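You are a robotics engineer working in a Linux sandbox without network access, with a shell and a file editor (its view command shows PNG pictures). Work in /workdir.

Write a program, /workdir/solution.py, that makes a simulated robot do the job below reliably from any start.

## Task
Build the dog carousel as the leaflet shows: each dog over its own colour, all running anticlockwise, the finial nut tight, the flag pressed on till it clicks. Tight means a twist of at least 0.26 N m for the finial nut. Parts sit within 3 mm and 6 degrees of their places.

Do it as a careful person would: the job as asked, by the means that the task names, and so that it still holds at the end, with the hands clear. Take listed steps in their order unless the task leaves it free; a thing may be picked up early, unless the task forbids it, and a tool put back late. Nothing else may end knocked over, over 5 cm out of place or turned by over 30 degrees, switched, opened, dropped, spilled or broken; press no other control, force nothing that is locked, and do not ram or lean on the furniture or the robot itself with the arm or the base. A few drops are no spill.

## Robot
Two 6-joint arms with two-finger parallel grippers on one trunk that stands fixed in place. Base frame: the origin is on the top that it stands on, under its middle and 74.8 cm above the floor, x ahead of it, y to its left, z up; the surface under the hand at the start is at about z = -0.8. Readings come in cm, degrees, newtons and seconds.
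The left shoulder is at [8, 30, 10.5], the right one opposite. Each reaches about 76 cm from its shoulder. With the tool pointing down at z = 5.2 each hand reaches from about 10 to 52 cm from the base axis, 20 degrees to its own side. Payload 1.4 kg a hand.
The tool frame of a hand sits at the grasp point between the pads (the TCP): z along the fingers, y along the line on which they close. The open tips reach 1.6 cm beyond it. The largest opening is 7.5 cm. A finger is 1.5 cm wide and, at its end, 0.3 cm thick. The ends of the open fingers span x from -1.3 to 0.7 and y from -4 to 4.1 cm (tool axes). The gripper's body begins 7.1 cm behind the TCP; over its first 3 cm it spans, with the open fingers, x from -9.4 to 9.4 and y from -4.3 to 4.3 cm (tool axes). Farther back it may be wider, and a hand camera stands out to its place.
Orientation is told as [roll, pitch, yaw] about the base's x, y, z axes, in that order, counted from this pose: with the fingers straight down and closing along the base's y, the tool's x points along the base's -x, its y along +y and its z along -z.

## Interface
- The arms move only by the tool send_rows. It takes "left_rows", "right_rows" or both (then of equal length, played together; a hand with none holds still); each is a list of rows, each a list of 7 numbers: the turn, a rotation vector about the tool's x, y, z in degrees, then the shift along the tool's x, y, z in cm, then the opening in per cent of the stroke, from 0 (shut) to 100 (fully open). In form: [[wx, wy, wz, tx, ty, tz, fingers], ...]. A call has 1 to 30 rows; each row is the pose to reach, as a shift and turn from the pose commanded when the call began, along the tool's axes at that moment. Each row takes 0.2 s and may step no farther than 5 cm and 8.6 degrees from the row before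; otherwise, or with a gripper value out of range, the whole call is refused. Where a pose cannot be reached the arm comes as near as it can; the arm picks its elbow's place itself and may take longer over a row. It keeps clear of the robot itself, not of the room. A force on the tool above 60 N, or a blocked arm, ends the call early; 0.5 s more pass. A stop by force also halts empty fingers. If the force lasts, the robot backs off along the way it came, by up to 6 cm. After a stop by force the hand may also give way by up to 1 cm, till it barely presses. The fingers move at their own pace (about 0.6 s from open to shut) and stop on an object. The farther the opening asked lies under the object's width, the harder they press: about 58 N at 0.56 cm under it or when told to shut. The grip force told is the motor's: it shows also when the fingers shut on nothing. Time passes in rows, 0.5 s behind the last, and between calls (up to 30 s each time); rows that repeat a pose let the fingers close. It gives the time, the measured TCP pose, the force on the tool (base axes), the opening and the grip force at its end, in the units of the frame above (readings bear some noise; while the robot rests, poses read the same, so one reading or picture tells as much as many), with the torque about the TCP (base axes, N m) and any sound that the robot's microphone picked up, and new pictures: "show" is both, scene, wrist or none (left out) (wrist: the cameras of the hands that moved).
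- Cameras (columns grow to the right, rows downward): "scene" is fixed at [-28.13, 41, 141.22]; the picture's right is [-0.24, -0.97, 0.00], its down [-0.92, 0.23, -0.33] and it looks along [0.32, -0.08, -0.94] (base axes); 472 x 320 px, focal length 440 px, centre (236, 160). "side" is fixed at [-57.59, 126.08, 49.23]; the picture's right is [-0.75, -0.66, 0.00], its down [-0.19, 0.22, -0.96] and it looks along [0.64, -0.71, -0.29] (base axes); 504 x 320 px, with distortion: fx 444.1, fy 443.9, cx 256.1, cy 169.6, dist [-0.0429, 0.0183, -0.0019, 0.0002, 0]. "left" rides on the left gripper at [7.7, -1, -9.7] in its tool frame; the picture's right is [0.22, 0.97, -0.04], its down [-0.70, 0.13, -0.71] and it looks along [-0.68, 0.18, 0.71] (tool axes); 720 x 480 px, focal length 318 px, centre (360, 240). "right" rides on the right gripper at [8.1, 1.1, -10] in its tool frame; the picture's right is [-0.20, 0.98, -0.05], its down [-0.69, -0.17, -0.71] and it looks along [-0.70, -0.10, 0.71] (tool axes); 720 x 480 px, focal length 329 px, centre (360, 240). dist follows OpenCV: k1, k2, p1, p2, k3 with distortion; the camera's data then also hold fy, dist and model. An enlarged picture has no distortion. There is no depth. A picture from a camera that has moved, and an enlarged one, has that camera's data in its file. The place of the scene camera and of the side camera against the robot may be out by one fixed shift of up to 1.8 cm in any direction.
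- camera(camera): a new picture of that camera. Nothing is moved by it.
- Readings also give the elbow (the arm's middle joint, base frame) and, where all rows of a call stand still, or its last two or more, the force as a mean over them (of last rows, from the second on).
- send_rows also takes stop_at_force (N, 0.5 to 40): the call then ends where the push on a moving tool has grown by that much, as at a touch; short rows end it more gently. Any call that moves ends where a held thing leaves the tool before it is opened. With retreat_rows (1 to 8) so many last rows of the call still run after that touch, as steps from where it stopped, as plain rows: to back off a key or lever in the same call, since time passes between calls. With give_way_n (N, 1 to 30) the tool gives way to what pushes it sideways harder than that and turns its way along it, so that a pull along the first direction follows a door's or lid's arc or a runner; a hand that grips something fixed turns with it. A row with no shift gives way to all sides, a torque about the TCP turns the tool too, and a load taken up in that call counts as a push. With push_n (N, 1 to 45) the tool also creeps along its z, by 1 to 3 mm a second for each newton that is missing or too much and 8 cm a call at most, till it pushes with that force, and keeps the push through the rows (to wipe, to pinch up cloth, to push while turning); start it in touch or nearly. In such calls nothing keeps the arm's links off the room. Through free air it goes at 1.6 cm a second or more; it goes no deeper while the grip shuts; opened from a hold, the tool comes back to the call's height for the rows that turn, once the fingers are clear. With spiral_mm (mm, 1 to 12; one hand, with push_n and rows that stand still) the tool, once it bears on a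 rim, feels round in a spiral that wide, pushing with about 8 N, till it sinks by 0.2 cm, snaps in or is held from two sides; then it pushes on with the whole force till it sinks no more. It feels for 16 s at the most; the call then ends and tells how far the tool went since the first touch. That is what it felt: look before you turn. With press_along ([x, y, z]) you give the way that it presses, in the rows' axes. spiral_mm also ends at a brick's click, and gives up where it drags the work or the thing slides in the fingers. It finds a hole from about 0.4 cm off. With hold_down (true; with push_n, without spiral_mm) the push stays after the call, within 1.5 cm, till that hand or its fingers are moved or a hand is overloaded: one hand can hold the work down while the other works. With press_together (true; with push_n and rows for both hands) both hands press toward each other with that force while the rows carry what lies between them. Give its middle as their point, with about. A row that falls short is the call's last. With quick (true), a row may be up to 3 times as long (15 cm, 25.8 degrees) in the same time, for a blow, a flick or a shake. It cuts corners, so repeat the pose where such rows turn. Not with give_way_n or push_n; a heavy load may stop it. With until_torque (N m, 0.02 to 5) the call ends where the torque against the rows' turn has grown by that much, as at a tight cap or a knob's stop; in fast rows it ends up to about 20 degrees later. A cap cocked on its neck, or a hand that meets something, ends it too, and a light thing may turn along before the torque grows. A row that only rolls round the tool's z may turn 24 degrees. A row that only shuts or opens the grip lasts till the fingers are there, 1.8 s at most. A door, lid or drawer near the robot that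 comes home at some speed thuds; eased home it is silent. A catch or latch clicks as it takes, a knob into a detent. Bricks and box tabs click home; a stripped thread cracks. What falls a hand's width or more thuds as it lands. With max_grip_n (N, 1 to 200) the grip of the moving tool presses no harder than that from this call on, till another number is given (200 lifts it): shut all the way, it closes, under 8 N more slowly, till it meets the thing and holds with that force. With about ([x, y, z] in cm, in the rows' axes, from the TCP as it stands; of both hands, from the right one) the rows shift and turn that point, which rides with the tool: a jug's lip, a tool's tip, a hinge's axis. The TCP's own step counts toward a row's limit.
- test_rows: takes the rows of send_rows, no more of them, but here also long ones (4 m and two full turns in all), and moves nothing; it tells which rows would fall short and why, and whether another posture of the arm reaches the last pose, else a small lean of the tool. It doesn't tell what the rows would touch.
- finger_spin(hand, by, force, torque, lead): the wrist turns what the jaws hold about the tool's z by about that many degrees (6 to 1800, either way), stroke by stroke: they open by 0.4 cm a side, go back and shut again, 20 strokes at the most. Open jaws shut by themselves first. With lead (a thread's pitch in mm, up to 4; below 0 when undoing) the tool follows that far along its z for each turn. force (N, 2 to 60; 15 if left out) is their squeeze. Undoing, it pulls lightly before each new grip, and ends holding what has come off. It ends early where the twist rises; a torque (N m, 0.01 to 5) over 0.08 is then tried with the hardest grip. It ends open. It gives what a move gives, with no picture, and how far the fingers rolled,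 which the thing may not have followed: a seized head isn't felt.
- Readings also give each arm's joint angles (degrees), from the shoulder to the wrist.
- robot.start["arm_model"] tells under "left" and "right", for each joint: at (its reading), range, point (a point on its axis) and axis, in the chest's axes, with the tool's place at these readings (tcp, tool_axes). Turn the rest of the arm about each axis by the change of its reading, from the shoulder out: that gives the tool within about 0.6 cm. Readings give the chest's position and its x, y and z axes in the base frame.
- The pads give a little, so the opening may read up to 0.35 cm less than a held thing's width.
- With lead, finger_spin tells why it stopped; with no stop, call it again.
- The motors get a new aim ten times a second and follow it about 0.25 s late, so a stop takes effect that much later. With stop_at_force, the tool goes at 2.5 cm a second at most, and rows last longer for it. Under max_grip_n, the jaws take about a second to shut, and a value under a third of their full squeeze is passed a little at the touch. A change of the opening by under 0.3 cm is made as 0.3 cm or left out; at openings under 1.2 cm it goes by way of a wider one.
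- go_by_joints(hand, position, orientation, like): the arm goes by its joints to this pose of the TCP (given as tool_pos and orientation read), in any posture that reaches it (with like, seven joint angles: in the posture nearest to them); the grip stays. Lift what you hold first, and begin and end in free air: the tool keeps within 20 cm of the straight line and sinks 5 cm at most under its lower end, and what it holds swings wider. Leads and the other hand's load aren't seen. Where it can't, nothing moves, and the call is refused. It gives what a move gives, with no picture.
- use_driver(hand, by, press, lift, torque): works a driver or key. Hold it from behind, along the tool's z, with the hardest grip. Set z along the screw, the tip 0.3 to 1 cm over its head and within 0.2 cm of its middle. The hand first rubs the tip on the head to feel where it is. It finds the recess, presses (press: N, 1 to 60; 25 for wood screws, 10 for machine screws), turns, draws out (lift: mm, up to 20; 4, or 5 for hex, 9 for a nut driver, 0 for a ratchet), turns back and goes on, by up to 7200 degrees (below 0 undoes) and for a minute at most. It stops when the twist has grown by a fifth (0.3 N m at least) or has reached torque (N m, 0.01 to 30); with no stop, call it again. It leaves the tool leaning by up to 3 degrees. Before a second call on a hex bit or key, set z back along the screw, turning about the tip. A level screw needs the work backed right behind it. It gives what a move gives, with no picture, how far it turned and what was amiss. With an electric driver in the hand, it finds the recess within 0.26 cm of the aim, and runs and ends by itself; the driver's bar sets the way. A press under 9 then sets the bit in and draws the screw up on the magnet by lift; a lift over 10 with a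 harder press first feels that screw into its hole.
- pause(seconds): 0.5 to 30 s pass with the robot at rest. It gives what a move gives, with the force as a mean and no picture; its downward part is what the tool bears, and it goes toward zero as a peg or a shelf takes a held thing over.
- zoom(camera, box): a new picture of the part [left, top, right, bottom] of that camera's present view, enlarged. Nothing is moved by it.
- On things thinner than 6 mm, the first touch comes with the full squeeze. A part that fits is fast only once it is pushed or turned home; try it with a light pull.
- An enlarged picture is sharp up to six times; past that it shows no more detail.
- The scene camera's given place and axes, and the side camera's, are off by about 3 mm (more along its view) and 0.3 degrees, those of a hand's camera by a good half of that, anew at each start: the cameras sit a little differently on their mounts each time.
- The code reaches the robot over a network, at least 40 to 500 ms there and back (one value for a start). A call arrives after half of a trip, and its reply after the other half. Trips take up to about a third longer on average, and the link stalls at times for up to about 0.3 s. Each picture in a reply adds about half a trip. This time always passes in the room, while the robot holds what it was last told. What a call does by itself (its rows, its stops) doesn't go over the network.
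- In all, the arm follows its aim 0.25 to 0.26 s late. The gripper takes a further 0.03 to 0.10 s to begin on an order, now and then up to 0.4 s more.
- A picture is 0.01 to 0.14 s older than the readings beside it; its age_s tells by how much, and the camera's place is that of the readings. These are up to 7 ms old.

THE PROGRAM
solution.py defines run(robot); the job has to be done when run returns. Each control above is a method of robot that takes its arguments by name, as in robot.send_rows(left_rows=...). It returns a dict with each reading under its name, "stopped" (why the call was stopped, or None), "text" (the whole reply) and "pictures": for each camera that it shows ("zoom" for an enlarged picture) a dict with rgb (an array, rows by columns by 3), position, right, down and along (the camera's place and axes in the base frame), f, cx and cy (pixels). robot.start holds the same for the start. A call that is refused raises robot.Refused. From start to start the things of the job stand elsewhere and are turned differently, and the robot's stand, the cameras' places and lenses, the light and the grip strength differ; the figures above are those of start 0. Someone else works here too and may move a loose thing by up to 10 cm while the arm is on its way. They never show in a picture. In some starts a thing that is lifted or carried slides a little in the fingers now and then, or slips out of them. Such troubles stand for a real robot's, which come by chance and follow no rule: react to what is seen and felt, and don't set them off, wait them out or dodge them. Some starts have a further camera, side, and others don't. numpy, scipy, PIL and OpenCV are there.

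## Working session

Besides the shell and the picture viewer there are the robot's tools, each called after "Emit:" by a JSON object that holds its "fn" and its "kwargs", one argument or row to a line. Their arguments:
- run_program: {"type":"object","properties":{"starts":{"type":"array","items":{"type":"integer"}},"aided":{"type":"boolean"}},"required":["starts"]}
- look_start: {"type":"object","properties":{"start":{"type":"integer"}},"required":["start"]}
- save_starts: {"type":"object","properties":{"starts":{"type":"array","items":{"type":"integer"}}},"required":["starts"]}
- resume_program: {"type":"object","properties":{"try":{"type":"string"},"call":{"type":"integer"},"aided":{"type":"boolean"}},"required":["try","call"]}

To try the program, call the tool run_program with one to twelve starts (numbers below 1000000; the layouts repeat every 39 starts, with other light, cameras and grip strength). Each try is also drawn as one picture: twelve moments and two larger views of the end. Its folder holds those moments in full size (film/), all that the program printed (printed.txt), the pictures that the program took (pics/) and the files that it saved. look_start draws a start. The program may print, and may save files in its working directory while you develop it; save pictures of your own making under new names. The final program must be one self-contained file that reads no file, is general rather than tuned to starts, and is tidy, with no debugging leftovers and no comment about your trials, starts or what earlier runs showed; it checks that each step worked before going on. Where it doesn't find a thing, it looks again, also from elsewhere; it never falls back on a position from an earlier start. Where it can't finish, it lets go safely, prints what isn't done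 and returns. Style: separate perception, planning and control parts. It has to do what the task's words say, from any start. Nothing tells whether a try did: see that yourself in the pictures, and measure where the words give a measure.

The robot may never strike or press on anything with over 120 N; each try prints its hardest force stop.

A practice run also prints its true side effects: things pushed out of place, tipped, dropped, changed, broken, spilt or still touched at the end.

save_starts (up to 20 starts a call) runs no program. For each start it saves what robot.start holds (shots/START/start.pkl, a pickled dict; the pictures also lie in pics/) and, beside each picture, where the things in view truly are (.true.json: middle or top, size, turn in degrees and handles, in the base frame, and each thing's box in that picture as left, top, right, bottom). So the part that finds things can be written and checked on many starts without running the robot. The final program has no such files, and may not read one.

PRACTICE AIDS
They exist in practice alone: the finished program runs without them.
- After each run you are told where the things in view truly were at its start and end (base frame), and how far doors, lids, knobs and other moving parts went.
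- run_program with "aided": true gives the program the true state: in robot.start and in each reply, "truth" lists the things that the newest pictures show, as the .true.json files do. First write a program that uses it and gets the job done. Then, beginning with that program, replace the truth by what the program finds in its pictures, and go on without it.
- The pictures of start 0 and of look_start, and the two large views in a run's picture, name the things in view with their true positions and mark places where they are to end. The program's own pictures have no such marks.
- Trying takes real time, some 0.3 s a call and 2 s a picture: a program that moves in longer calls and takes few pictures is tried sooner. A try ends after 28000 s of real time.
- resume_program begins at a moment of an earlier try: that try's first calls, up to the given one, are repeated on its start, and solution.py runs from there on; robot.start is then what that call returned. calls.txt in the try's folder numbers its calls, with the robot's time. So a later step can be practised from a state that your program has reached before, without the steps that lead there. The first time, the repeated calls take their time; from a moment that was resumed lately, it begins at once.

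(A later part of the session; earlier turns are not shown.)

```bash
cd /workdir && ls && wc -l src/*.py && cat src/p_build.py
```

```text
dev
exp
m
pics
runs
shots
solution.py
src
start0
v
   186 src/a_geom.py
   216 src/b_shapes.py
   372 src/c_fit.py
   252 src/c_search.py
   302 src/c_vision.py
   237 src/d_space.py
   113 src/e_world.py
   232 src/f_plan.py
    61 src/g_views.py
   154 src/m_arm.py
    96 src/n_mover.py
   118 src/o_scout.py
   305 src/p_build.py
  2644 total


# ======================================================================================
# Control: the job
# ======================================================================================

NOMINAL_TABLE = 0.4
PATIENCE = 12  # attempts for one part
GRIP_FORCE = {"ceiling": 40, "roof": 40, "nut": 50, "flag": 40, "column": 30}
ENTRY = {  # how deep a part creeps at first, and from what depth on its pin or hole holds it
    "foot": (1.8, 1.3), "column": (1.8, 1.3), "pole": (1.4, 0.9), "ceiling": (2.8, 2.3), "roof": (2.8, 2.3),
    "nut": (1.1, 0.35), "flag": (0.9, 0.25), **dict.fromkeys(DOGS, (1.2, 0.8)),
}
RUN_DOWN, TIGHTEN, CLICK = (110.0, 9.0), (40.0, 22.0), (0.0, 40.0)  # swing of a stroke, and force down the mast (N)
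SNUG_TORQUE, TIGHT_TORQUE = 0.14, 0.38  # N m on top of the wrist's friction
NUT_STROKES = 40


class Builder:
    def __init__(self, robot):
        self.arms = [Arm(robot, name) for name in ("left", "right")]
        self.world = World(NOMINAL_TABLE)
        self.eyes = Eyes(robot, self.world, self.arms)
        self.planner = Planner(self.world, self.arms)
        self.mover = Mover(self.world, self.planner, self.arms)
        self.scout = Scout(self.world, self.eyes, self.mover)
        self.move = None

    def build(self):
        """Mounts part after part. A step that does not work out is planned afresh from what is seen then."""
        attempts = collections.Counter()
        while part := self.planner.next_part():
            attempts[part] += 1
            if attempts[part] > PATIENCE:
                raise Trouble(f"the {part.name} could not be mounted")
            try:
                self.advance(part)
            except Trouble as trouble:
                print(f"Trying again: {trouble}")
                self.recover(part)

    def advance(self, part):
        """Takes the next step with a part."""
        world = self.world
        if not self.scout.confirm() or world.unsettled or not (part.known() and world.deck.known()):
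            world.unsettled = False
            self.scout.seek(part)
        elif part.parent is world.deck:
            {"nut": self.tighten, "flag": self.click}[part.kind](part)
            part.done = True
        else:
            held = [replace(self.move, hold=part.frame, cost=0.0)] if part.holder() else None
            move = self.choose(part, self.planner.move(part, held))
            if not held:
                self.take(part, move)
            (self.seat if move.final else self.lay)(part, move)

    def choose(self, part, move):
        if move is None:
            raise Trouble(f"the hands have no way to handle the {part.name}")
        self.move = move
        return move

    def recover(self, part):
        """Frees the hands after a step has failed, and takes note of what has slipped out of them."""
        for arm in self.arms:
            with contextlib.suppress(Trouble):
                if part.parent is arm and not arm.holds(self.move.width):
                    part.lose()
                if arm.opening == 0 and not self.world.on(arm):
                    arm.open(self.move.width + LOOSEN_BY)
                self.mover.withdraw(arm)

    def retire(self):
        """Sets down what is still in a hand, and takes both hands away."""
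        for arm in self.arms:
            with contextlib.suppress(Trouble):
                for part in self.world.on(arm):
                    self.lay(part, self.choose(part, self.planner.relay(part, [replace(self.move, hold=part.frame)])))
        for arm in 2 * self.arms:
            with contextlib.suppress(Trouble):
                self.mover.park(arm)

    def pictures(self, arm, watcher, *parts):
        return [self.eyes.hand(arm)] + ([self.eyes.hand(watcher, self.world.outline(*parts))] if watcher else [])

    def fail(self, part, move, reason):
        """The trouble of a move that had better not be chosen again."""
        part.failures.append(move)
        return Trouble(reason)

    def approach(self, part, move):
        """Brings the open hand high over a part."""
        arm = move.arm
        tools = [shifted(backed(move.tool, APPROACH), height * UP) for height in (4, 2, 0)]
        try:
            self.mover.make_room(arm, arm.kinematics.joints(move.tool))
            arm.open(move.width + OPEN_BY)
            self.mover.travel(arm, arm.kinematics.joints(tools[self.mover.space(arm).tool_clearance(tools, 1.0).argmax()]))
        except Trouble as trouble:
            raise self.fail(part, move, trouble) from trouble

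    def aim(self, part, move, watcher=None):
        """Corrects the move's tool pose by a look at the part."""
        seen = self.eyes.locate(part, self.pictures(move.arm, watcher, part.parent or part, part))
        if seen is None:
            if part.known():
                part.lose()
            raise self.fail(part, move, f"the {part.name} is not where it was")
        if is_round(part.kind, seen):
            seen = seen @ spin(bearing((move.tool @ move.hold)[:3, 0]) - bearing(seen[:3, 0]))
        distance, angle = gap(seen, move.tool @ move.hold)
        if distance > 1.5 or angle > 15:
            raise Trouble(f"the {part.name} has moved")
        move.tool = seen @ inverse(move.hold)

    def descend(self, part, move, watcher=None):
        self.aim(part, move, watcher)
        move.arm.settle(backed(move.tool, APPROACH), 0.5, pace=1.5, tries=2)
        move.arm.settle(backed(move.tool, 1.6), 0.15, tries=3)
        self.aim(part, move, watcher)
        move.arm.settle(backed(move.tool, 0.35), 0.1, tries=2)

    def grasp(self, part, move):
        move.arm.settle(move.tool, 0.07, tries=4)
        move.arm.shut(GRIP_FORCE.get(part.kind, 22))
        if not move.arm.holds(move.width):
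            part.sure = False
            raise self.fail(part, move, f"the fingers missed the {part.name}")

    def take(self, part, move):
        arm = move.arm
        self.approach(part, move)
        if not self.scout.undisturbed():
            self.world.unsettled = True
            raise Trouble("something has been moved")
        self.descend(part, move)
        self.grasp(part, move)
        part.frame, part.parent, part.sure = move.hold, arm, True
        arm.settle(shifted(arm.where(), LIFT * UP), tries=1)
        self.mover.withdraw(arm)

    def lay(self, part, move):
        """Sets a part down on the table, to be taken anew."""
        arm, tool = move.arm, move.target @ inverse(part.frame)
        self.mover.travel(arm, arm.kinematics.joints(shifted(tool, LIFT * UP)))
        arm.settle(shifted(tool, 0.8 * UP), 0.15)
        arm.lower(tool, 0.2)
        arm.open(move.width + LOOSEN_BY)
        frame = part.where()
        part.sure = frame[2, 2] > 0.9
        part.put(levelled(frame, self.world.table) if part.sure else move.target)
        arm.line(shifted(arm.where(), (LIFT + 1) * UP))

    def sight(self, part, move, watcher, doubt):
        """The tool pose with which the held part just meets its pin or hole, and the way up from there."""
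        world, carrier = self.world, self.world.carrier(part.kind)
        pictures = self.pictures(move.arm, watcher, part, carrier)
        to_arm = self.eyes.measure(part, pictures, doubt)
        if to_arm is None:
            to_arm = self.eyes.measure(part, pictures, 6.0)
        if to_arm is None:
            world.unsettled = not self.scout.undisturbed()
            raise Trouble(f"the {part.name} is not seen over its place")
        distance, angle = gap(part.frame, move.hold)
        if distance > 1.0 or angle > 7:
            raise Trouble(f"the {part.name} has shifted in the fingers")
        seat = world.seat(part)
        if part.kind in DOGS:
            seat = carrier.where() @ spin(bearing(seat[:3, 0]) - bearing(carrier.where()[:3, 0]))
            seat = seat @ pose((LEVELS[part.kind][0] - POLE_FOOT) * world.scale * UP)
        else:
            seat = pose(seat[:3, 3], levelled(inverse(to_arm) @ part.where(), 0)[:3, :3])
        entry = to_arm @ seat @ pose(world.stroke(part.kind) * UP)
        return entry @ inverse(part.frame), entry[:3, 2]

    def seat(self, part, move):
        """Threads the held part onto its pin or into its hole, watched by both hand cameras."""
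        world, arm, stroke = self.world, move.arm, self.world.stroke(part.kind)
        tool, (creep, held_from) = move.target @ inverse(part.frame), ENTRY[part.kind]
        tools = [shifted(tool, height * UP) for height in (stroke + HOVER, move.drop)]
        tools += [turned_about(tool, move.target[:3, 3], -FIRST_TURN * UP)] * (part.kind == "nut")
        postures, mouth, eyes = arm.kinematics.solve(tools)[0], UP * DOG_BELLY * (part.kind in DOGS), []
        self.mover.travel(arm, postures[0])
        for attempt in range(6):
            if attempt % 3 == 0:
                marks = world.outline(part, world.carrier(part.kind))
                watcher = self.mover.watcher(arm, place(move.target, mouth + (stroke + 0.3) * UP), marks, postures, eyes)
                eyes += [(watcher.where() @ watcher.lens)[:3, 3]] if watcher else []
                entry, up = self.sight(part, move, watcher, 1.5)
                arm.settle(shifted(entry, 0.6 * up), 0.1, place(part.frame, mouth))
            entry, up = self.sight(part, move, watcher, 1.0)
            entry = shifted(entry, 0.1 * (attempt % 3 > 0) * heading(135 * attempt))
            arm.settle(shifted(entry, 0.35 * up), 0.08, place(part.frame, mouth))
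            depth = creep - arm.lower(shifted(entry, -creep * up))
            if 0.45 < depth < held_from:
                depth = creep - arm.lower(shifted(entry, -creep * up), give=0.8)
            if depth > held_from:
                break
            arm.settle(shifted(entry, 0.6 * up), tries=1)
        else:
            raise Trouble(f"the {part.name} does not go into its place")
        if part.kind == "nut":
            self.screw(part, arm, FIRST_TURN, RUN_DOWN[1])
        elif part.kind != "flag":
            arm.lower(shifted(entry, (move.drop - stroke - 0.3 * (move.drop == 0)) * up), 0.5)
        arm.open(move.width + LOOSEN_BY)
        seat = shifted(world.seat(part), max(stroke - depth, 0) * (part.kind in ("nut", "flag")) * UP)
        part.put(seat @ spin(bearing(part.where()[:3, 0]) - bearing(seat[:3, 0])), world.deck)
        arm.line(shifted(entry, max(HOVER, 4.5 - stroke) * up), 1.5)
        self.verify(part, self.pictures(arm, watcher, part, world.deck))

    def verify(self, part, pictures):
        """Makes sure that a part has come to sit in its place."""
        if not self.scout.seated(part, pictures):
            if part.known():
                part.lose()
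            raise Trouble(f"the {part.name} is not in its place")
        if part.kind not in ("nut", "flag"):
            if self.world.height(part) > 0.5:
                part.put(part.where())
                raise Trouble(f"the {part.name} has not slid home")
            part.done = True

    def engage(self, part, swing, force):
        """Puts the open fingers round a part on top of the mast. Gives the move and the arm that watches."""
        move = self.choose(part, next(iter(self.planner.takings(part, part.where(), swing, force)), None))
        top = part.where()[:3, 3]
        postures = move.arm.kinematics.solve([turned_about(move.tool, top, -share * swing * UP) for share in (0, 0.5, 1)])[0]
        self.approach(part, move)
        watcher = self.mover.watcher(move.arm, top, self.world.outline(part, *self.world.built("roof")), postures)
        if watcher is None:
            self.mover.make_room(move.arm, postures)
        self.descend(part, move, watcher)
        return move, watcher

    def screw(self, nut, arm, swing, force):
        """Turns the held nut clockwise, pressing down so that the deck stays put. Tells whether it has come to bear."""
        start, axis = arm.where(), nut.where()[:3, 3]
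        angles = swing * (1 - np.cos(np.linspace(0, math.pi, int(swing / 4.5)))[1:]) / 2
        arm.press([start] * 2, [force / 2, force])
        stopped = arm.press([turned_about(start, axis, -angle * UP) for angle in angles], force, until_torque=SNUG_TORQUE)
        if not stopped:
            arm.press([arm.where()] * 2, [force / 2, 0])
        return bool(stopped)

    def wrench(self, nut, arm, swing, force):
        """Turns the held nut on by small steps, pressing down hard. Tells whether the twist has become tight."""
        start, axis, twists = arm.where(), nut.where()[:3, 3], [0.0]
        arm.press([start] * 6, np.linspace(0, force, 7)[1:])
        for angle in np.arange(1.0, swing, 1.0):
            if arm.press([turned_about(start, axis, -angle * UP)], force):
                raise Trouble(f"the {arm.name} arm was stopped")
            twists.append(arm.torque[2] - arm.WRIST_FRICTION)
            if min(twists[-2:]) > TIGHT_TORQUE:
                break
        arm.press([arm.where()] * 7, np.linspace(force, 0, 7))
        return min(twists[-2:]) > TIGHT_TORQUE

    def tighten(self, nut):
        """Runs the nut down stroke by stroke, then tightens it."""
        for (swing, force), stroke, count in ((RUN_DOWN, self.screw, NUT_STROKES), (TIGHTEN, self.wrench, 4)):
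            move, watcher = self.engage(nut, swing, force)
            arm = move.arm
            for _ in range(count):
                self.grasp(nut, move)
                home = stroke(nut, arm, swing, force)
                arm.open(move.width + OPEN_BY)
                if home:
                    break
                turned = twist(arm.where(), move.tool)[2]
                back = [turned_about(move.tool, nut.where()[:3, 3], angle * UP) for angle in np.linspace(turned, 0, 15)]
                self.mover.go(arm, arm.kinematics.solve(back)[0])
                self.aim(nut, move, watcher)
            else:
                raise Trouble("the finial nut does not get tight")
            arm.line(backed(arm.where(), 3.0))

    def click(self, flag):
        """Presses the flag down its peg, harder and harder, until it clicks."""
        move, _ = self.engage(flag, *CLICK)
        arm = move.arm
        self.grasp(flag, move)
        start, clicks, force = arm.where(), arm.clicks, 0.0
        while arm.clicks == clicks and force < CLICK[1]:
            force += 3.0
            if arm.press([start] * 2, [force - 1.5, force]):
                raise Trouble(f"the {arm.name} arm was stopped")
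        arm.press([arm.where()] * 7, np.linspace(force, 0, 7))
        arm.open(move.width + OPEN_BY)
        arm.line(backed(arm.where(), APPROACH))
        if arm.clicks == clicks:
            raise self.fail(flag, move, "the flag has not clicked")


def run(robot):
    builder = Builder(robot)
    try:
        builder.scout.survey()
        builder.build()
    except (Trouble, robot.Refused) as trouble:
        print(f"Giving up: {trouble}")
    builder.retire()
    undone = [part.name for part in builder.world.parts if not part.done]
    print("Not done: " + ", ".join(undone) if undone else "The carousel is built.")
```

```bash
cd /workdir && cat src/m_arm.py src/n_mover.py
```

```text
# ======================================================================================
# Control: one arm
# ======================================================================================

class Trouble(Exception):
    """A step did not work out; it may be tried afresh."""


class Arm:
    """Moves one soft arm. Each joint trails its aim by its play, which is made up for here."""

    PLAY = np.array([0.27, 0.53, 0.5, 0.5, 0.45, 0.36])
    WRIST_FRICTION = 0.08  # N m in the reading of a twist about the vertical

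    def __init__(self, robot, name):
        self.robot, self.name = robot, name
        self.nominal, self.kinematics = (Kinematics(robot.start["arm_model"][name]) for _ in range(2))
        self._read(robot.start)
        self._forget_aim()
        self.opening, self.clicks = 100.0, 0
        camera = robot.start["pictures"][name]
        self.lens = inverse(self.reading) @ Picture.told(camera)
        self.field = np.array([camera["cx"], camera["cy"]]) / camera["f"]
        self.body = Body(self.kinematics, self.lens[:3, 3])

    def where(self):
        """The tool's true pose, as far as the arm is calibrated."""
        return self.kinematics.forward(self.joints)

    def spheres(self, joints=None):
        centres, radii = self.body.spheres(self.joints if joints is None else joints, self.width)
        return np.column_stack([centres[0], radii])

    def follow(self, waypoints, pace=3.5, touching=False, **options):
        """Moves through joint waypoints, by at most pace (cm) a row. Tells why it was stopped, if so."""
        aims, begin = [], self.joints
        at = self.goal if touching else self.joints
        for joints in self._paced([at, *waypoints], pace):
            step = np.where(np.abs(joints - at) > 0.05, joints - at, 0.0)
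            self.lag = self.lag + np.where(step, 0.7, 0.3) * (np.sign(step) * self.PLAY - self.lag)
            self.wander = self.wander * math.exp(-np.abs(step).max() / 2)
            at = at + step
            aims.append(at + self.lag + self.sag + self.wander)
        self.goal = at
        stopped = self.send(self.nominal.chain(aims)[0], **options)
        if not stopped and not touching:
            trail, went = aims[-1] - self.joints - self.sag, self.joints - begin
            self.lag = np.where(went * np.sign(self.lag) > 0.12, np.sign(self.lag) * self.PLAY,
                                np.clip(trail - self.wander, -self.PLAY, self.PLAY))
            self.sag, self.wander = self.sag + 0.2 * (trail - self.lag), 0.8 * (trail - self.lag)
            self.goal = self.joints
        return stopped

    def line(self, tool, pace=1.0, touching=False, **options):
        """Moves the tool straight to a pose."""
        start = self.kinematics.forward(self.goal)
        distance, angle = gap(start, tool)
        count = int(max(distance, angle / 3)) + 1
        joints, margin = self.kinematics.solve([blend(start, tool, (k + 1) / count) for k in range(count)])
        if margin.min() < -0.9:
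            raise Trouble(f"the {self.name} arm is at the end of its reach")
        return self.follow(joints, pace, touching, **options)

    def settle(self, tool, tolerance=0.06, point=(0, 0, 0), pace=1.0, tries=6):
        """Moves straight to a pose and corrects until a point that rides on the tool is there."""
        for _ in range(tries):
            if self.line(tool, pace):
                raise Trouble(f"the {self.name} arm was stopped")
            if norm(place(self.where(), point) - place(tool, point)) < tolerance:
                break

    def lower(self, tool, step=0.12, give=0.5):
        """Creeps down to a pose, till it is there or held up. Tells by how much it stays short."""
        sag, wander, free = self.sag, self.wander, self._pressing()
        for _ in range(int(3 * (self.where()[2, 3] - tool[2, 3]) / step) + 8):
            left = self.where()[2, 3] - tool[2, 3]
            if left < 0.05 or self._pressing() - free > give or self.line(shifted(tool, max(left - step, 0) * UP), 0.5):
                break
        short = self.where()[2, 3] - tool[2, 3]
        if self._pressing() - free > 0.25:
            self.sag, self.wander = sag, 0 * wander
            self.follow([self.joints])
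        return short

    def _pressing(self):
        """How far the aim lies below the tool, beyond the joints' play."""
        return self.reading[2, 3] - self.nominal.forward(self.joints + self.sag + self.wander)[2, 3]

    def press(self, tools, forces, **options):
        """Leads the tool through poses, one a row, while its pads press down with the given forces."""
        joints = self.kinematics.solve(tools)[0]
        lag = np.clip(np.diff(joints, axis=0, prepend=[self.goal]) / 0.1, -1, 1) * self.PLAY
        aims = joints + self.sag + lag + np.reshape(forces, (-1, 1)) * self.kinematics.lead(joints, PAD)
        self.goal = joints[-1]
        return self.send(self.nominal.chain(np.clip(aims, *self.nominal.limits.T))[0], **options)

    def open(self, width):
        opening = float(np.clip(100 * width / STROKE, 0, 100))
        if abs(opening - self.opening) > 1:
            self.opening = opening
            self.send([self.aim] * 2)

    def shut(self, force):
        self.opening = 0.0
        self.send([self.aim] * 4, max_grip_n=force)

    def holds(self, width):
        return -0.5 < self.width - width < 0.3

    def send(self, aims, **options):
        """Sends commanded poses as rows. Tells why the arm fell short of them, or None."""
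        steps = [self.aim]
        for aim in aims:
            distance, angle = gap(steps[-1], aim)
            count, last = int(max(distance / 4.9, angle / 8.4)) + 1, steps[-1]
            steps += [blend(last, aim, (k + 1) / count) for k in range(count)]
        for first in range(1, len(steps), 30):
            moves = inverse(self.aim) @ np.array(steps[first:first + 30])
            rows = [[*turn_vector(m[:3, :3]).tolist(), *m[:3, 3].tolist(), self.opening] for m in moves]
            try:
                reply = self.robot.send_rows(**{self.name + "_rows": rows}, **options)
            except self.robot.Refused as refusal:
                raise Trouble(f"the {self.name} arm refused a move: {refusal}") from refusal
            self.clicks += any(line.startswith("heard") and "click" in line for line in reply["text"].splitlines())
            self.aim = steps[first + len(rows) - 1]
            self._read(reply)
            if reply["stopped"] or "out of reach" in reply["text"]:
                self._forget_aim()
                return reply["stopped"] or "out of reach"
        return None

    def _paced(self, waypoints, pace):
        """One set of joint angles for each row, slower towards both ends."""
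        dense = np.vstack([np.linspace(a, b, int(np.abs(b - a).max() / 2) + 2) for a, b in zip(waypoints, waypoints[1:])])
        tools = self.nominal.chain(dense)[0]
        shift, swing = (np.sqrt((np.diff(part, axis=0) ** 2).sum((1, 2))) for part in (tools[:, :3, 3:], tools[:, :3, :3]))
        run = np.concatenate([[0], np.cumsum(np.maximum(shift, 20 * swing) + 1e-9)])
        marks = [0.0]
        while marks[-1] < run[-1]:
            marks.append(marks[-1] + min(pace, 0.8 + marks[-1], 0.4 + 0.45 * (run[-1] - marks[-1])))
        return np.stack([np.interp(marks[1:], run, column) for column in dense.T], 1)

    def _read(self, reply):
        rotation = Rotation.from_euler("xyz", reply[self.name + "_orientation"], degrees=True).as_matrix()
        self.reading = pose(reply[self.name + "_tool_pos"], rotation @ POINTING_DOWN)
        self.joints = self.nominal.joints(self.reading)
        self.width, self.reply = float(reply[self.name + "_width"]), reply
        self.force, self.torque = (np.array(reply[self.name + key], float) for key in ("_force", "_torque"))

    def _forget_aim(self):
        self.aim, self.goal = self.reading, self.joints
        self.lag, self.sag, self.wander = np.zeros((3, 6))


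# ======================================================================================
# Control: both arms on their ways
# ======================================================================================

SLIM = 1.5  # opening of an idle hand


class Mover:
    """Brings the arms from place to place, clear of the work and of each other."""

    PARKING = {"left": (112, 20), "right": (0, 35)}

    def __init__(self, world, planner, arms):
        self.world, self.planner, self.arms = world, planner, arms

    def other(self, arm):
        return self.arms[arm is self.arms[0]]

    def space(self, arm, beside=None):
        """The arm's free space, with the other arm as it stands or in the given postures."""
        other, held = self.other(arm), self.world.on(arm)
        load = spheres_of(held[0].kind, held[0].frame, self.world.scale) if held else None
        more = [block for joints in ([other.joints] if beside is None else beside)
                for block in other.body.blocks(joints, ARM_GAP)]
        return self.planner.space(arm, arm.width, load=load, more=more + self.world.clutter)

    def folded(self, arm, choice=0):
        return np.array([arm.kinematics.sense * self.PARKING[arm.name][choice], -25.0, 85.0, 70.0, 90.0, 0.0])

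    def rise(self, arm):
        """Takes a hand straight up and folds the arm, high over anything that may stand on the table."""
        tool, route = arm.where(), []
        across = unit(np.cross(tool[:3, 3] - arm.kinematics.base, UP))
        for height in np.arange(2.0, 31.0 - tool[2, 3], 2.0):
            joints, margin = arm.kinematics.solve([shifted(turned_about(tool, tool[:3, 3], lean * across), height * UP)
                                                   for lean in range(0, 80, 2)])
            route.append(joints[(margin > 2).argmax()])
        self.go(arm, route + [np.append(arm.joints[0], self.folded(arm)[1:])])

    def go(self, arm, route):
        stopped = arm.follow(route)
        if stopped:
            raise Trouble(f"the {arm.name} arm was stopped: {stopped}")

    def park(self, arm, choice=0):
        self.travel(arm, self.folded(arm, choice), False)

    def make_room(self, arm, postures):
        """Parks the other arm if it is in the way of these postures."""
        other = self.other(arm)
        blocks = other.body.blocks(other.joints, ARM_GAP)
        if Space(arm.body, blocks, -np.inf, arm.width).clearance(postures).min() < 2:
            self.park(other)

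    def travel(self, arm, joints, may_park=True, wanted=2.0):
        if np.abs(joints - arm.joints).max() < 0.05:
            return
        if arm.kinematics.margin(joints) < 0:
            raise Trouble(f"the {arm.name} arm cannot reach so far")
        if may_park:
            self.make_room(arm, np.linspace(arm.joints, joints, 12)[2:])
        route = self.space(arm).path(arm.joints, joints, wanted, 150)
        if route is None and may_park:
            self.park(self.other(arm))
        route = route or self.space(arm).path(arm.joints, joints, 1.0)
        if route is None:
            raise Trouble(f"the {arm.name} arm has no free way")
        self.go(arm, route[1:])

    def withdraw(self, arm):
        """Lifts a hand straight up until it and its load are clear of the work."""
        tools = [shifted(arm.where(), height * UP) for height in np.arange(0, 22, 0.5)]
        arm.line(tools[self.space(arm, []).tool_clearance(tools, 1.5).argmax()])

    def watcher(self, arm, point, marks, postures=None, shunned=()):
        """Brings the other arm's camera to bear on a point at which this arm works. Gives that arm, or None."""
        other = self.other(arm)
        if not self.world.on(other):
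            other.open(SLIM)
        joints = watch_posture(other, self.space(other, postures), self.world, point, marks, arm, shunned)
        if joints is None:
            return None
        try:
            self.travel(other, joints, False)
        except Trouble:
            return None
        return other

    def look(self, marks, shunned=()):
        """Brings the nearer arm's camera to bear on some points, not from where it has been. Gives that arm, or None."""
        point = np.append(marks[:, :2].mean(0), marks[:, 2].max())
        idle = self.planner.nearest(pose(point))[1]
        self.park(idle)
        return self.watcher(idle, point, marks, shunned=shunned)
```

```bash
cd /workdir && cat src/o_scout.py src/e_world.py src/f_plan.py
```

```text
# ======================================================================================
# Control: looking round
# ======================================================================================

class Scout:
    """Moves the cameras so as to learn, and to keep track of, where everything is."""

    def __init__(self, world, eyes, mover):
        self.world, self.eyes, self.mover, self.arms = world, eyes, mover, mover.arms

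    def survey(self):
        """Finds the kit, and calibrates both arms against it."""
        for arm in self.arms:
            self.mover.rise(arm)
            arm.open(SLIM)
        if not any(self.eyes.lay_out(*self.overview(choice, self.overview(1 - choice))) for choice in (0, 1)):
            raise Trouble("the deck is not in sight")
        for arm, scale_spread in zip(self.mover.planner.nearest(self.world.deck.where()), (0.007, 0)):
            self.calibrate(arm, scale_spread)
        self.eyes.review()

    def overview(self, parking, earlier=None):
        for arm in self.arms:
            self.mover.park(arm, parking)
        return self.eyes.scene(earlier)

    def calibrate(self, arm, scale_spread):
        """Looks at the kit from those postures that tell the most about the arm."""
        calibration = Calibration(arm, self.world.deck.where()[:3, 3], scale_spread)
        options = list(tour_postures(arm, self.mover.space(arm), self.world))
        slopes, looks = [calibration.expected(joints)[1] for joints in options], 0
        for _ in range(min(20, len(options))):
            gains = [np.linalg.slogdet(calibration.doubt(slope))[1] - np.abs(joints - arm.joints).max() / 400
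                     for joints, slope in zip(options, slopes)]
            best = int(np.argmax(gains)) if looks else 0
            del slopes[best]
            with contextlib.suppress(Trouble):
                self.mover.travel(arm, options.pop(best), wanted=5.0)
                looks += self.eyes.calibrate(calibration)
            if looks >= 11:
                break
        if looks < 3:
            raise Trouble(f"the {arm.name} hand's camera does not make out the kit")
        self.eyes.adopt(calibration)
        self.mover.park(arm)

    def views(self, part, count):
        """Near pictures of a part from several sides."""
        eyes, marks = [], self.world.outline(part)
        for _ in range(count):
            arm = self.mover.look(marks, eyes)
            if arm:
                around = self.world.outline(part, part.parent or part)
                picture = self.eyes.hand(arm, np.vstack([around + 2 * heading(a) for a in range(0, 360, 90)]))
                eyes.append(picture.frame[:3, 3])
                yield picture

    def undisturbed(self):
        """Whether the big things on the table still stand where they stood."""
        big = [part for part in self.world.all("deck", "rack", "column", "ceiling", "roof")
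               if part.parent is None and part.known()]
        return self.eyes.check(self.eyes.glance(big), big)

    def confirm(self):
        """Looks closely at what has been seen only from afar. Tells whether all of it was what it seemed."""
        doubtful = [part for part in self.world.on(None) if part.known() and not part.sure]
        for part in doubtful:
            pictures = list(self.views(part, 2))
            if pictures:
                self.eyes.identify(part, pictures)
            if not part.sure:
                part.lose()
        return all(part.sure for part in doubtful)

    def seated(self, part, pictures=()):
        """Whether a part is seen on its pin or in its hole, in these pictures or from elsewhere."""
        seat, stroke = part.where(), self.world.stroke(part.kind)
        if pictures and self.eyes.locate(part, pictures, 0.2) is not None:
            return True
        others = [shifted(seat, height * UP) for height in np.arange(0.8, stroke + 0.4, 0.8)]
        others += [seat @ spin(angle) for angle in range(20, 360, 20) if part.kind in DOGS + ("flag",)]
        return part.known() and any(self.eyes.inspect(part, [picture]) or self.eyes.inspect(part, [picture], others)
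                                    for picture in self.views(part, 3))

    def seek(self, part):
        """Looks for whatever is missing, in ever new pictures until this part and the deck are found."""
        world = self.world
        for search in self._searches(part):
            for _ in range(3):
                self.eyes.find(search)
                if self.confirm():
                    break
            if part.known() and world.deck.known():
                return
        missing = world.deck if not world.deck.known() else part.parent or part
        missing.mistaken = []
        raise Trouble(f"the {missing.name} is not to be found")

    def _searches(self, part):
        world, eyes = self.world, self.eyes
        for parking in (0, 1):
            picture, hidden = self.overview(parking)
            things = [(thing, picture.project(thing.where()[:3, 3])[0]) for thing in world.on(None) if thing.known()]
            eyes.check(picture, [thing for thing, (x, y) in things
                                 if picture.shows(np.array([x, y])) and not hidden[int(y), int(x)]])
            yield eyes.search(picture, hidden)
        low, high = world.area.min(0) - 5, world.area.max(0) + 15
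        spots = list(np.mgrid[low[0]:high[0]:20, low[1]:high[1]:20].reshape(2, -1).T)
        first = world.area.mean(0) if part.last is None else part.last[:2, 3]
        for spot in sorted([first] + spots, key=lambda spot: norm(spot - first)):
            marks = np.append(spot, world.table + 1) + [12 * heading(a) for a in range(0, 360, 30)]
            arm = self.mover.look(marks)
            if arm:
                picture = eyes.hand(arm, marks)
                picture.rest([])
                yield eyes.search(picture)


# ======================================================================================
# Planning: what is known about the work
# ======================================================================================

POLE_FOOT = DECK_TOP - 1.5
CEILING_LEVEL = DECK_TOP + FOOT_HEIGHT + COLUMN_HEIGHT - CEILING_SEAT
NUT_LEVEL = CEILING_LEVEL + CEILING_TOP + HUB_TOP
LEVELS = {  # height over the deck's underside when seated, and when just meeting its pin or hole
    "foot": (DECK_TOP, MAST_TOP), "column": (DECK_TOP + FOOT_HEIGHT, MAST_TOP), "pole": (POLE_FOOT, DECK_TOP),
    "ceiling": (CEILING_LEVEL, MAST_TOP), "roof": (CEILING_LEVEL + CEILING_TOP, MAST_TOP),
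    "nut": (NUT_LEVEL, MAST_TOP), "flag": (NUT_LEVEL + NUT_SHOULDER, NUT_LEVEL + NUT_TOP),
    **dict.fromkeys(DOGS, (POLE_FOOT + BEAD_TOP - DOG_BELLY, POLE_FOOT + POLE_LENGTH - DOG_BELLY)),
}
ORDER = ("foot", "column", *["pole"] * 6, "blue", "green", "yellow", "orange", "red", "purple",
         "ceiling", "roof", "nut", "flag")


@dataclass(eq=False)
class Part:
    """A thing of the kit. frame is relative to parent (deck, rack, arm or nothing), and None while unknown."""
    kind: str
    frame: np.ndarray = None
    parent: object = None
    socket: int = None  # of a pole: where on the deck it goes
    sure: bool = False  # a hand camera has seen it where it is
    done: bool = False
    last: np.ndarray = None  # where it was before it went missing
    mistaken: list = field(default_factory=list)  # places of things that were wrongly taken for it
    failures: list = field(default_factory=list)  # moves that did not work out

    @property
    def name(self):
        return self.kind + " dog" * (self.kind in DOGS)

    def known(self):
        return self.frame is not None and (not isinstance(self.parent, Part) or self.parent.known())

    def holder(self):
        return self.parent.holder() if isinstance(self.parent, Part) else self.parent

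    def where(self):
        return self.frame if self.parent is None else self.parent.where() @ self.frame

    def put(self, frame, parent=None):
        self.frame, self.parent = frame if parent is None else inverse(parent.where()) @ frame, parent

    def lose(self):
        if self.sure:
            self.last = self.where()
        else:
            self.mistaken.append(self.where())
        self.frame, self.parent, self.sure = None, None, False


class World:
    def __init__(self, table):
        self.table, self.scale = table, 0.97
        self.deck, self.rack = Part("deck"), Part("rack")
        self.parts = [Part(kind) for kind in ORDER]
        for hole, pole in zip(RACK_HOLES, self.all("pole")):
            pole.frame, pole.parent = pose(hole * self.scale), self.rack
        self.fixtures, self.clutter, self.area = [], [], None
        self.unsettled = False  # something has been moved since the last survey

    def all(self, *kinds):
        return [part for part in [self.deck, self.rack] + self.parts if part.kind in kinds or not kinds]

    def on(self, parent):
        return [part for part in self.all() if part.parent is parent]

    def things(self, without=None):
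        """Everything with a known place that no hand holds."""
        return [part for part in self.all() if part.known() and part.holder() is None
                and (without is None or without not in (part, part.parent))]

    def resize(self, scale):
        for pole in self.on(self.rack):
            pole.frame = scaled(pole.frame, scale / self.scale)
        self.scale = scale

    def built(self, kind=None):
        return [part for part in self.on(self.deck) if kind in (None, part.kind)]

    def blocks(self, without=None):
        return self.fixtures + [block for part in self.things(without)
                                for block in blocks_of(part.kind, part.where(), self.scale)]

    def outline(self, *parts):
        """Some 25 points along the edges of each part."""
        return np.vstack([place(part.where(), points[::len(points) // 25 + 1] * self.scale)
                          for part, points in ((part, outline_points(part.kind)) for part in parts)])

    def carrier(self, kind):
        """What a part goes onto: a dog's pole, or else the deck."""
        return next((pole for pole in self.built("pole") if DOGS[pole.socket] == kind), self.deck)

    def seat(self, part):
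        """Where a part belongs; dogs look anticlockwise."""
        frame = pose(UP * LEVELS[part.kind][0] * self.scale)
        socket = DOGS.index(part.kind) if part.kind in DOGS else part.socket
        if socket is not None:
            frame = spin(60 * socket) @ pose([RING * self.scale, 0, 0]) @ spin(90) @ frame
        return self.deck.where() @ frame

    def height(self, part):
        """How far a part is above its seat."""
        return part.where()[2, 3] - self.seat(part)[2, 3]

    def stroke(self, kind):
        """How far a part goes down from meeting its pin or hole to its seat."""
        return (LEVELS[kind][1] - LEVELS[kind][0]) * self.scale


# ======================================================================================
# Planning: how to take a part and where to bring it
# ======================================================================================

PAD = np.array([-0.2, 0.0, 1.1])
FINGER_TIPS = np.array([[0.45, 0, FINGER_END], [-0.75, 0, FINGER_END]])
PINCHES = {  # axis of the part along which the fingers close, the point between them, width, cost
    "foot": [(1, (0, 0, 0.5), 2 * FOOT_RADIUS, 0)],
    "column": [(1, (0, 0, z), 2 * COLUMN_RADIUS, cost) for z, cost in ((5.5, 0), (7.8, 0.5))],
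    "pole": [(1, (0, 0, z), 2 * POLE_RADIUS, cost) for z, cost in ((8.2, 0), (10.2, 0.4))],
    "ceiling": [(1, (0, 0, CEILING_TOP + 0.85), 2 * KNOB_RADIUS, 0)],
    "roof": [(1, (0, 0, HUB_BOTTOM + 0.7), 2 * HUB_RADIUS, 0)],
    "nut": [(1, (0, 0, 0.8), 2 * NUT_RADIUS, 0)],
    "flag": [(1, (0, 0, 0.85), 2 * CAP_RADIUS, 0)],
    **dict.fromkeys(DOGS, [(1, (0, 0, 1.3), 2 * DOG_HALF, 0), (1, (0.9, 0, 1.3), 2 * DOG_HALF, 0.5),
                           (1, (-0.9, 0, 1.3), 2 * DOG_HALF, 0.5), (0, (-0.08, 0, 1.1), 3.4, 2.0),
                           (0, (0.17, 0, 2.2), 4.88, 2.5)]),
}
OPEN_BY, LOOSEN_BY = 1.7, 0.9
APPROACH, LIFT, HOVER = 4.0, 3.5, 1.8
FIRST_TURN = 75.0


@dataclass
class Move:
    """An arm takes a part at tool, has it at hold in the tool, and lets it go at a height of drop over target."""
    arm: object
    tool: np.ndarray
    hold: np.ndarray
    width: float
    cost: float = 0.0
    target: np.ndarray = None
    drop: float = 0.0
    final: bool = True


def likenesses(kind, frame):
    """The poses that stand for the same place of a part."""
    if kind in DOGS:
        return [frame]
    if abs(frame[2, 2]) > 0.95:
        return [frame @ spin(angle) for angle in range(0, 360, 15)]
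    return [frame @ spin(bearing(frame[2, :2]))]


def grips(kind, frame, scale):
    """The ways to hold a part: the tool poses that take it so, the width between the fingers, and a cost."""
    floor = place(frame, outline_points(kind) * scale)[:, 2].min()
    frames = np.array(likenesses(kind, frame))
    for axis, point, width, cost in PINCHES[kind]:
        closing, point = frames[0][:3, axis], place(frames[0], np.array(point) * scale)
        if abs(closing[2]) > 0.35:
            continue
        for y, lean in itertools.product([closing, -closing][:1 + (len(frames) == 1)], np.arange(-32, 50, 6)):
            x = unit(np.cross(UP, y))
            tool = pose(point, turn(-lean * y) @ np.stack([x, y, np.cross(x, y)], 1)) @ pose(-PAD)
            tool = shifted(tool, UP * max(max(floor + 0.12, point[2] - 0.6) - place(tool, FINGER_TIPS)[:, 2].min(), 0))
            dislike = (0.03 * abs(lean - 4) if kind == "pole" else 0.012 * abs(lean - 12)) + 0.06 * max(lean - 30, 0)
            yield frames @ inverse(frames[0]) @ tool, width * scale, cost + dislike


def backed(tool, distance):
    """Tool poses drawn back, mostly along their own axis."""
    return shifted(tool @ pose([0, 0, -0.7 * distance]), 0.35 * distance * UP)


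def strain(kinematics, tools, force=0.0):
    """How awkward tool poses are for an arm that presses down with a force; infinite where it cannot take them."""
    joints, margin = kinematics.solve(tools)
    if force:
        margin = np.minimum(margin, kinematics.margin(joints + force * kinematics.lead(joints, PAD)))
    elbow, tilt = joints[:, 2], np.abs(joints[:, 4] - 90)
    cost = (0.1 * np.maximum(8 - margin, 0) + 0.03 * np.maximum(tilt - 25, 0) + 0.004 * np.abs(joints[:, 5])
            + 0.04 * np.maximum(50 - elbow, 0) + 0.04 * np.maximum(elbow - 135, 0))
    return np.where((margin > 2.5) & (tilt < 62) & (elbow > 28) & (elbow < 158), cost, np.inf)


def cramp(clearance, least=0.25):
    return np.where(clearance > least, 2.0 * np.maximum(1.3 - clearance, 0) ** 2, np.inf)


class Planner:
    def __init__(self, world, arms):
        self.world, self.arms = world, arms

    def stands(self):
        """The robot's own fixed parts, and a fence on its right, where the cameras show too little."""
        bases = [pose(arm.kinematics.base * [1, 1, 0] + self.world.table * UP) for arm in self.arms]
        middle = shifted(blend(*bases, 0.5), [-6, 0, 0])
        return ([Block.post(middle, 6.5, 0, 4), Block.post(middle, 4.0, 0, 100), Block(pose([30, -70, 0]), [60, 20, 90])]
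                + [Block(base, [4.5, 11, 2.0]) for base in bases] + [Block.post(base, 5.5, 0, 11) for base in bases])

    def space(self, arm, width, without=None, load=None, more=(), below=0.0):
        blocks = self.stands() + self.world.blocks(without) + list(more)
        return Space(arm.body, blocks, self.world.table - below, min(width, STROKE), load)

    def nearest(self, frame):
        """The arms, the one nearer to a place first."""
        return sorted(self.arms, key=lambda arm: norm(frame[:3, 3] - arm.kinematics.base))

    def next_part(self):
        """The part that is due. Of the poles the handiest goes first, into the farthest socket."""
        world = self.world
        part = next((part for part in world.parts if not part.done), None)
        if part is None or part.kind != "pole" or not world.deck.known():
            return part
        poles = [pole for pole in world.all("pole") if not pole.done]
        part = next((pole for pole in poles if pole.parent is not world.rack or not pole.known()), None) or min(
            poles, key=lambda pole: min((move.cost for move in self.takings(pole, pole.where())), default=np.inf))
        if part.parent is not world.deck:
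            base = self.nearest(world.deck.where())[0].kinematics.base
            part.socket = max(set(range(len(DOGS))) - {pole.socket for pole in world.built("pole")},
                              key=lambda socket: norm(world.seat(Part("pole", socket=socket))[:3, 3] - base))
        return part

    def takings(self, part, frame, swing=0.0, force=0.0):
        """For each arm and grip the best way to take the part from a pose, the cheapest first.

        With swing and force the part is then to be turned clockwise and pressed down. What has failed costs more.
        """
        world, moves = self.world, []
        own = blocks_of(part.kind, frame, world.scale)
        for (tools, width, dislike), arm in itertools.product(grips(part.kind, frame, world.scale), self.arms):
            stages = [tools, backed(tools, APPROACH), shifted(tools, LIFT * UP)]
            work = [turned_about(tools, frame[:3, 3], -angle * UP) for angle in {0, swing / 2, swing} if force]
            cost = np.max([strain(arm.kinematics, stage) for stage in stages]
                          + [strain(arm.kinematics, stage, force) for stage in work], 0)
            able, wide = np.flatnonzero(np.isfinite(cost)), min(width + OPEN_BY, STROKE)
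            able = able[Space(arm.body, own, world.table, wide).tool_clearance(tools[able], 0.1) > 0.03]
            able = able[Space(arm.body, own, -np.inf, width).tool_clearance(tools[able], 0.1) > -0.2]
            if not len(able):
                continue
            space = self.space(arm, wide, part, below=1.0)
            room = np.min([space.tool_clearance(stage[able], 1.3) for stage in stages + work + [backed(tools, 2)]], 0)
            mess = Space(arm.body, world.clutter, -np.inf, wide).tool_clearance(tools[able], 1.0)
            cost = cost[able] + cramp(room) + 1.5 * (1 - mess) + dislike
            for failed in (move.tool for move in part.failures if move.arm is arm):
                cost += 1.5 * np.exp(-4 * ((tools[able, :3, :3] - failed[:3, :3]) ** 2).sum((1, 2)))
            if np.isfinite(cost.min()):
                tool = tools[able[cost.argmin()]]
                moves.append(Move(arm, tool, inverse(tool) @ frame, width, float(cost.min())))
        return sorted(moves, key=lambda move: move.cost)

    def seating(self, part, move):
        """The move completed by the best way down to the part's seat, or None."""
        arm, seat, stroke = move.arm, self.world.seat(part), self.world.stroke(part.kind)
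        heights = np.linspace(stroke + HOVER, 0, int((stroke + HOVER) / 0.7) + 2)
        targets = np.array(likenesses(part.kind, seat))
        tools = targets @ inverse(move.hold)
        cost = np.maximum(*(strain(arm.kinematics, shifted(tools, h * UP)) for h in (max(heights[0], 4.0), stroke / 2)))
        if part.kind == "nut":
            cost += strain(arm.kinematics, turned_about(tools, seat[:3, 3], -FIRST_TURN * UP))
        best, space = None, self.space(arm, move.width + LOOSEN_BY, part)
        for k in np.argsort(cost)[:8]:
            if cost[k] + move.cost >= (best.cost if best else np.inf):
                break
            room = np.minimum.accumulate(space.tool_clearance([shifted(tools[k], h * UP) for h in heights], 1.3))
            total = move.cost + cost[k] + cramp(room, 0.3) + (0.35 if part.kind in DOGS else 0.12) * heights
            total[heights > max(stroke - 2.5, 0)] = np.inf
            if total.min() < (best.cost if best else np.inf):
                best = replace(move, cost=total.min(), target=targets[k], drop=heights[total.argmin()], final=True)
        return best

    def direct(self, part, takings):
        best = None
        for taking in takings:
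            if best and taking.cost > best.cost - 0.1 * best.drop:
                break
            move = self.seating(part, taking)
            if move and (best is None or move.cost < best.cost):
                best = move
        return best

    def laying(self, part, move, frame):
        """The move completed by setting the part down on the table, or None."""
        targets = likenesses(part.kind, frame)
        if part.kind in DOGS and abs(move.hold[1, 0]) > 0.7:
            targets = [shifted(frame @ pose(rotation=turn([tilt, 0, 0])), 0.025 * abs(tilt) * UP)
                       for tilt in (0, -8, 8, -15, 15)]
        elif part.kind not in DOGS and len(targets) == 1:
            targets = [targets[0] @ spin(side - bearing(move.hold[1])) for side in (90, -90)]
        tools = np.array(targets) @ inverse(move.hold)
        space = self.space(move.arm, move.width + LOOSEN_BY, part, more=self.world.clutter, below=0.3)
        stages = [tools, shifted(tools, (LIFT + 1) * UP)]
        cost = np.max([strain(move.arm.kinematics, t) + cramp(space.tool_clearance(t, 1.3)) for t in stages], 0)
        cost += 2 * (np.array(targets)[:, 2, 3] - frame[2, 3])
        if np.isfinite(cost.min()):
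            return replace(move, cost=move.cost + cost.min(), target=targets[cost.argmin()], drop=0.0, final=False)
        return None

    def free_spots(self, part, count):
        """Separate places for the part among the kit's other parts, the handiest first."""
        world = self.world
        low, high = world.area.min(0), world.area.max(0)
        spots = np.array([[x, y, world.table + 0.7] for x in np.arange(low[0], high[0], 1.5)
                          for y in np.arange(low[1], high[1], 1.5)
                          if cv2.pointPolygonTest(world.area, (float(x), float(y)), False) > 0])
        room = np.min([block.distance(spots) for block in self.stands() + world.blocks(part) + world.clutter], 0)
        room -= np.linalg.norm(outline_points(part.kind)[:, :2], axis=1).max() * world.scale
        reach = np.linalg.norm(spots - self.nearest(world.deck.where())[0].kinematics.base, axis=1)
        cost = (0.05 * np.linalg.norm(spots - part.where()[:3, 3], axis=1) + 0.2 * np.maximum(np.abs(reach - 32) - 7, 0)
                - 0.5 * np.minimum(room, 4.5) + np.where(room > 0.8, 0, np.inf))
        while count and np.isfinite(cost.min()):
            spot, count = spots[cost.argmin()], count - 1
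            cost[np.linalg.norm(spots - spot, axis=1) < 5] = np.inf
            yield pose([*spot[:2], world.table])

    def relay(self, part, takings):
        """A move that sets the part down so that it can be taken to its seat, or at least stands it up."""
        best, least, tried = None, np.inf, 0
        yaw, ways = bearing(self.world.seat(part)[:3, 0]), rests(part.kind)
        present = int(np.argmax([rest[2, :3] @ part.where()[2, :3] for rest in ways]))
        frames = [spin(yaw + angle) @ scaled(ways[k], self.world.scale) for k in sorted({0, present})
                  for angle in ([0] if is_round(part.kind, ways[k]) else [0, 60, -60, 120, -120, 180])]
        for spot in self.free_spots(part, 10):
            for frame in spot @ frames:
                move = next(filter(None, (self.laying(part, taking, frame) for taking in takings)), None)
                if move:
                    onward = self.direct(part, self.takings(part, frame))
                    cost = move.cost + (onward.cost if onward else 50)
                    best, least = (move, cost) if cost < least else (best, least)
                    tried += 4 if onward else 1
                    if tried >= 12:
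                        return best
        return best

    def move(self, part, takings=None):
        """The next move of a part towards its seat, or None."""
        takings = takings or self.takings(part, part.where())
        return self.direct(part, takings) or self.relay(part, takings)
```

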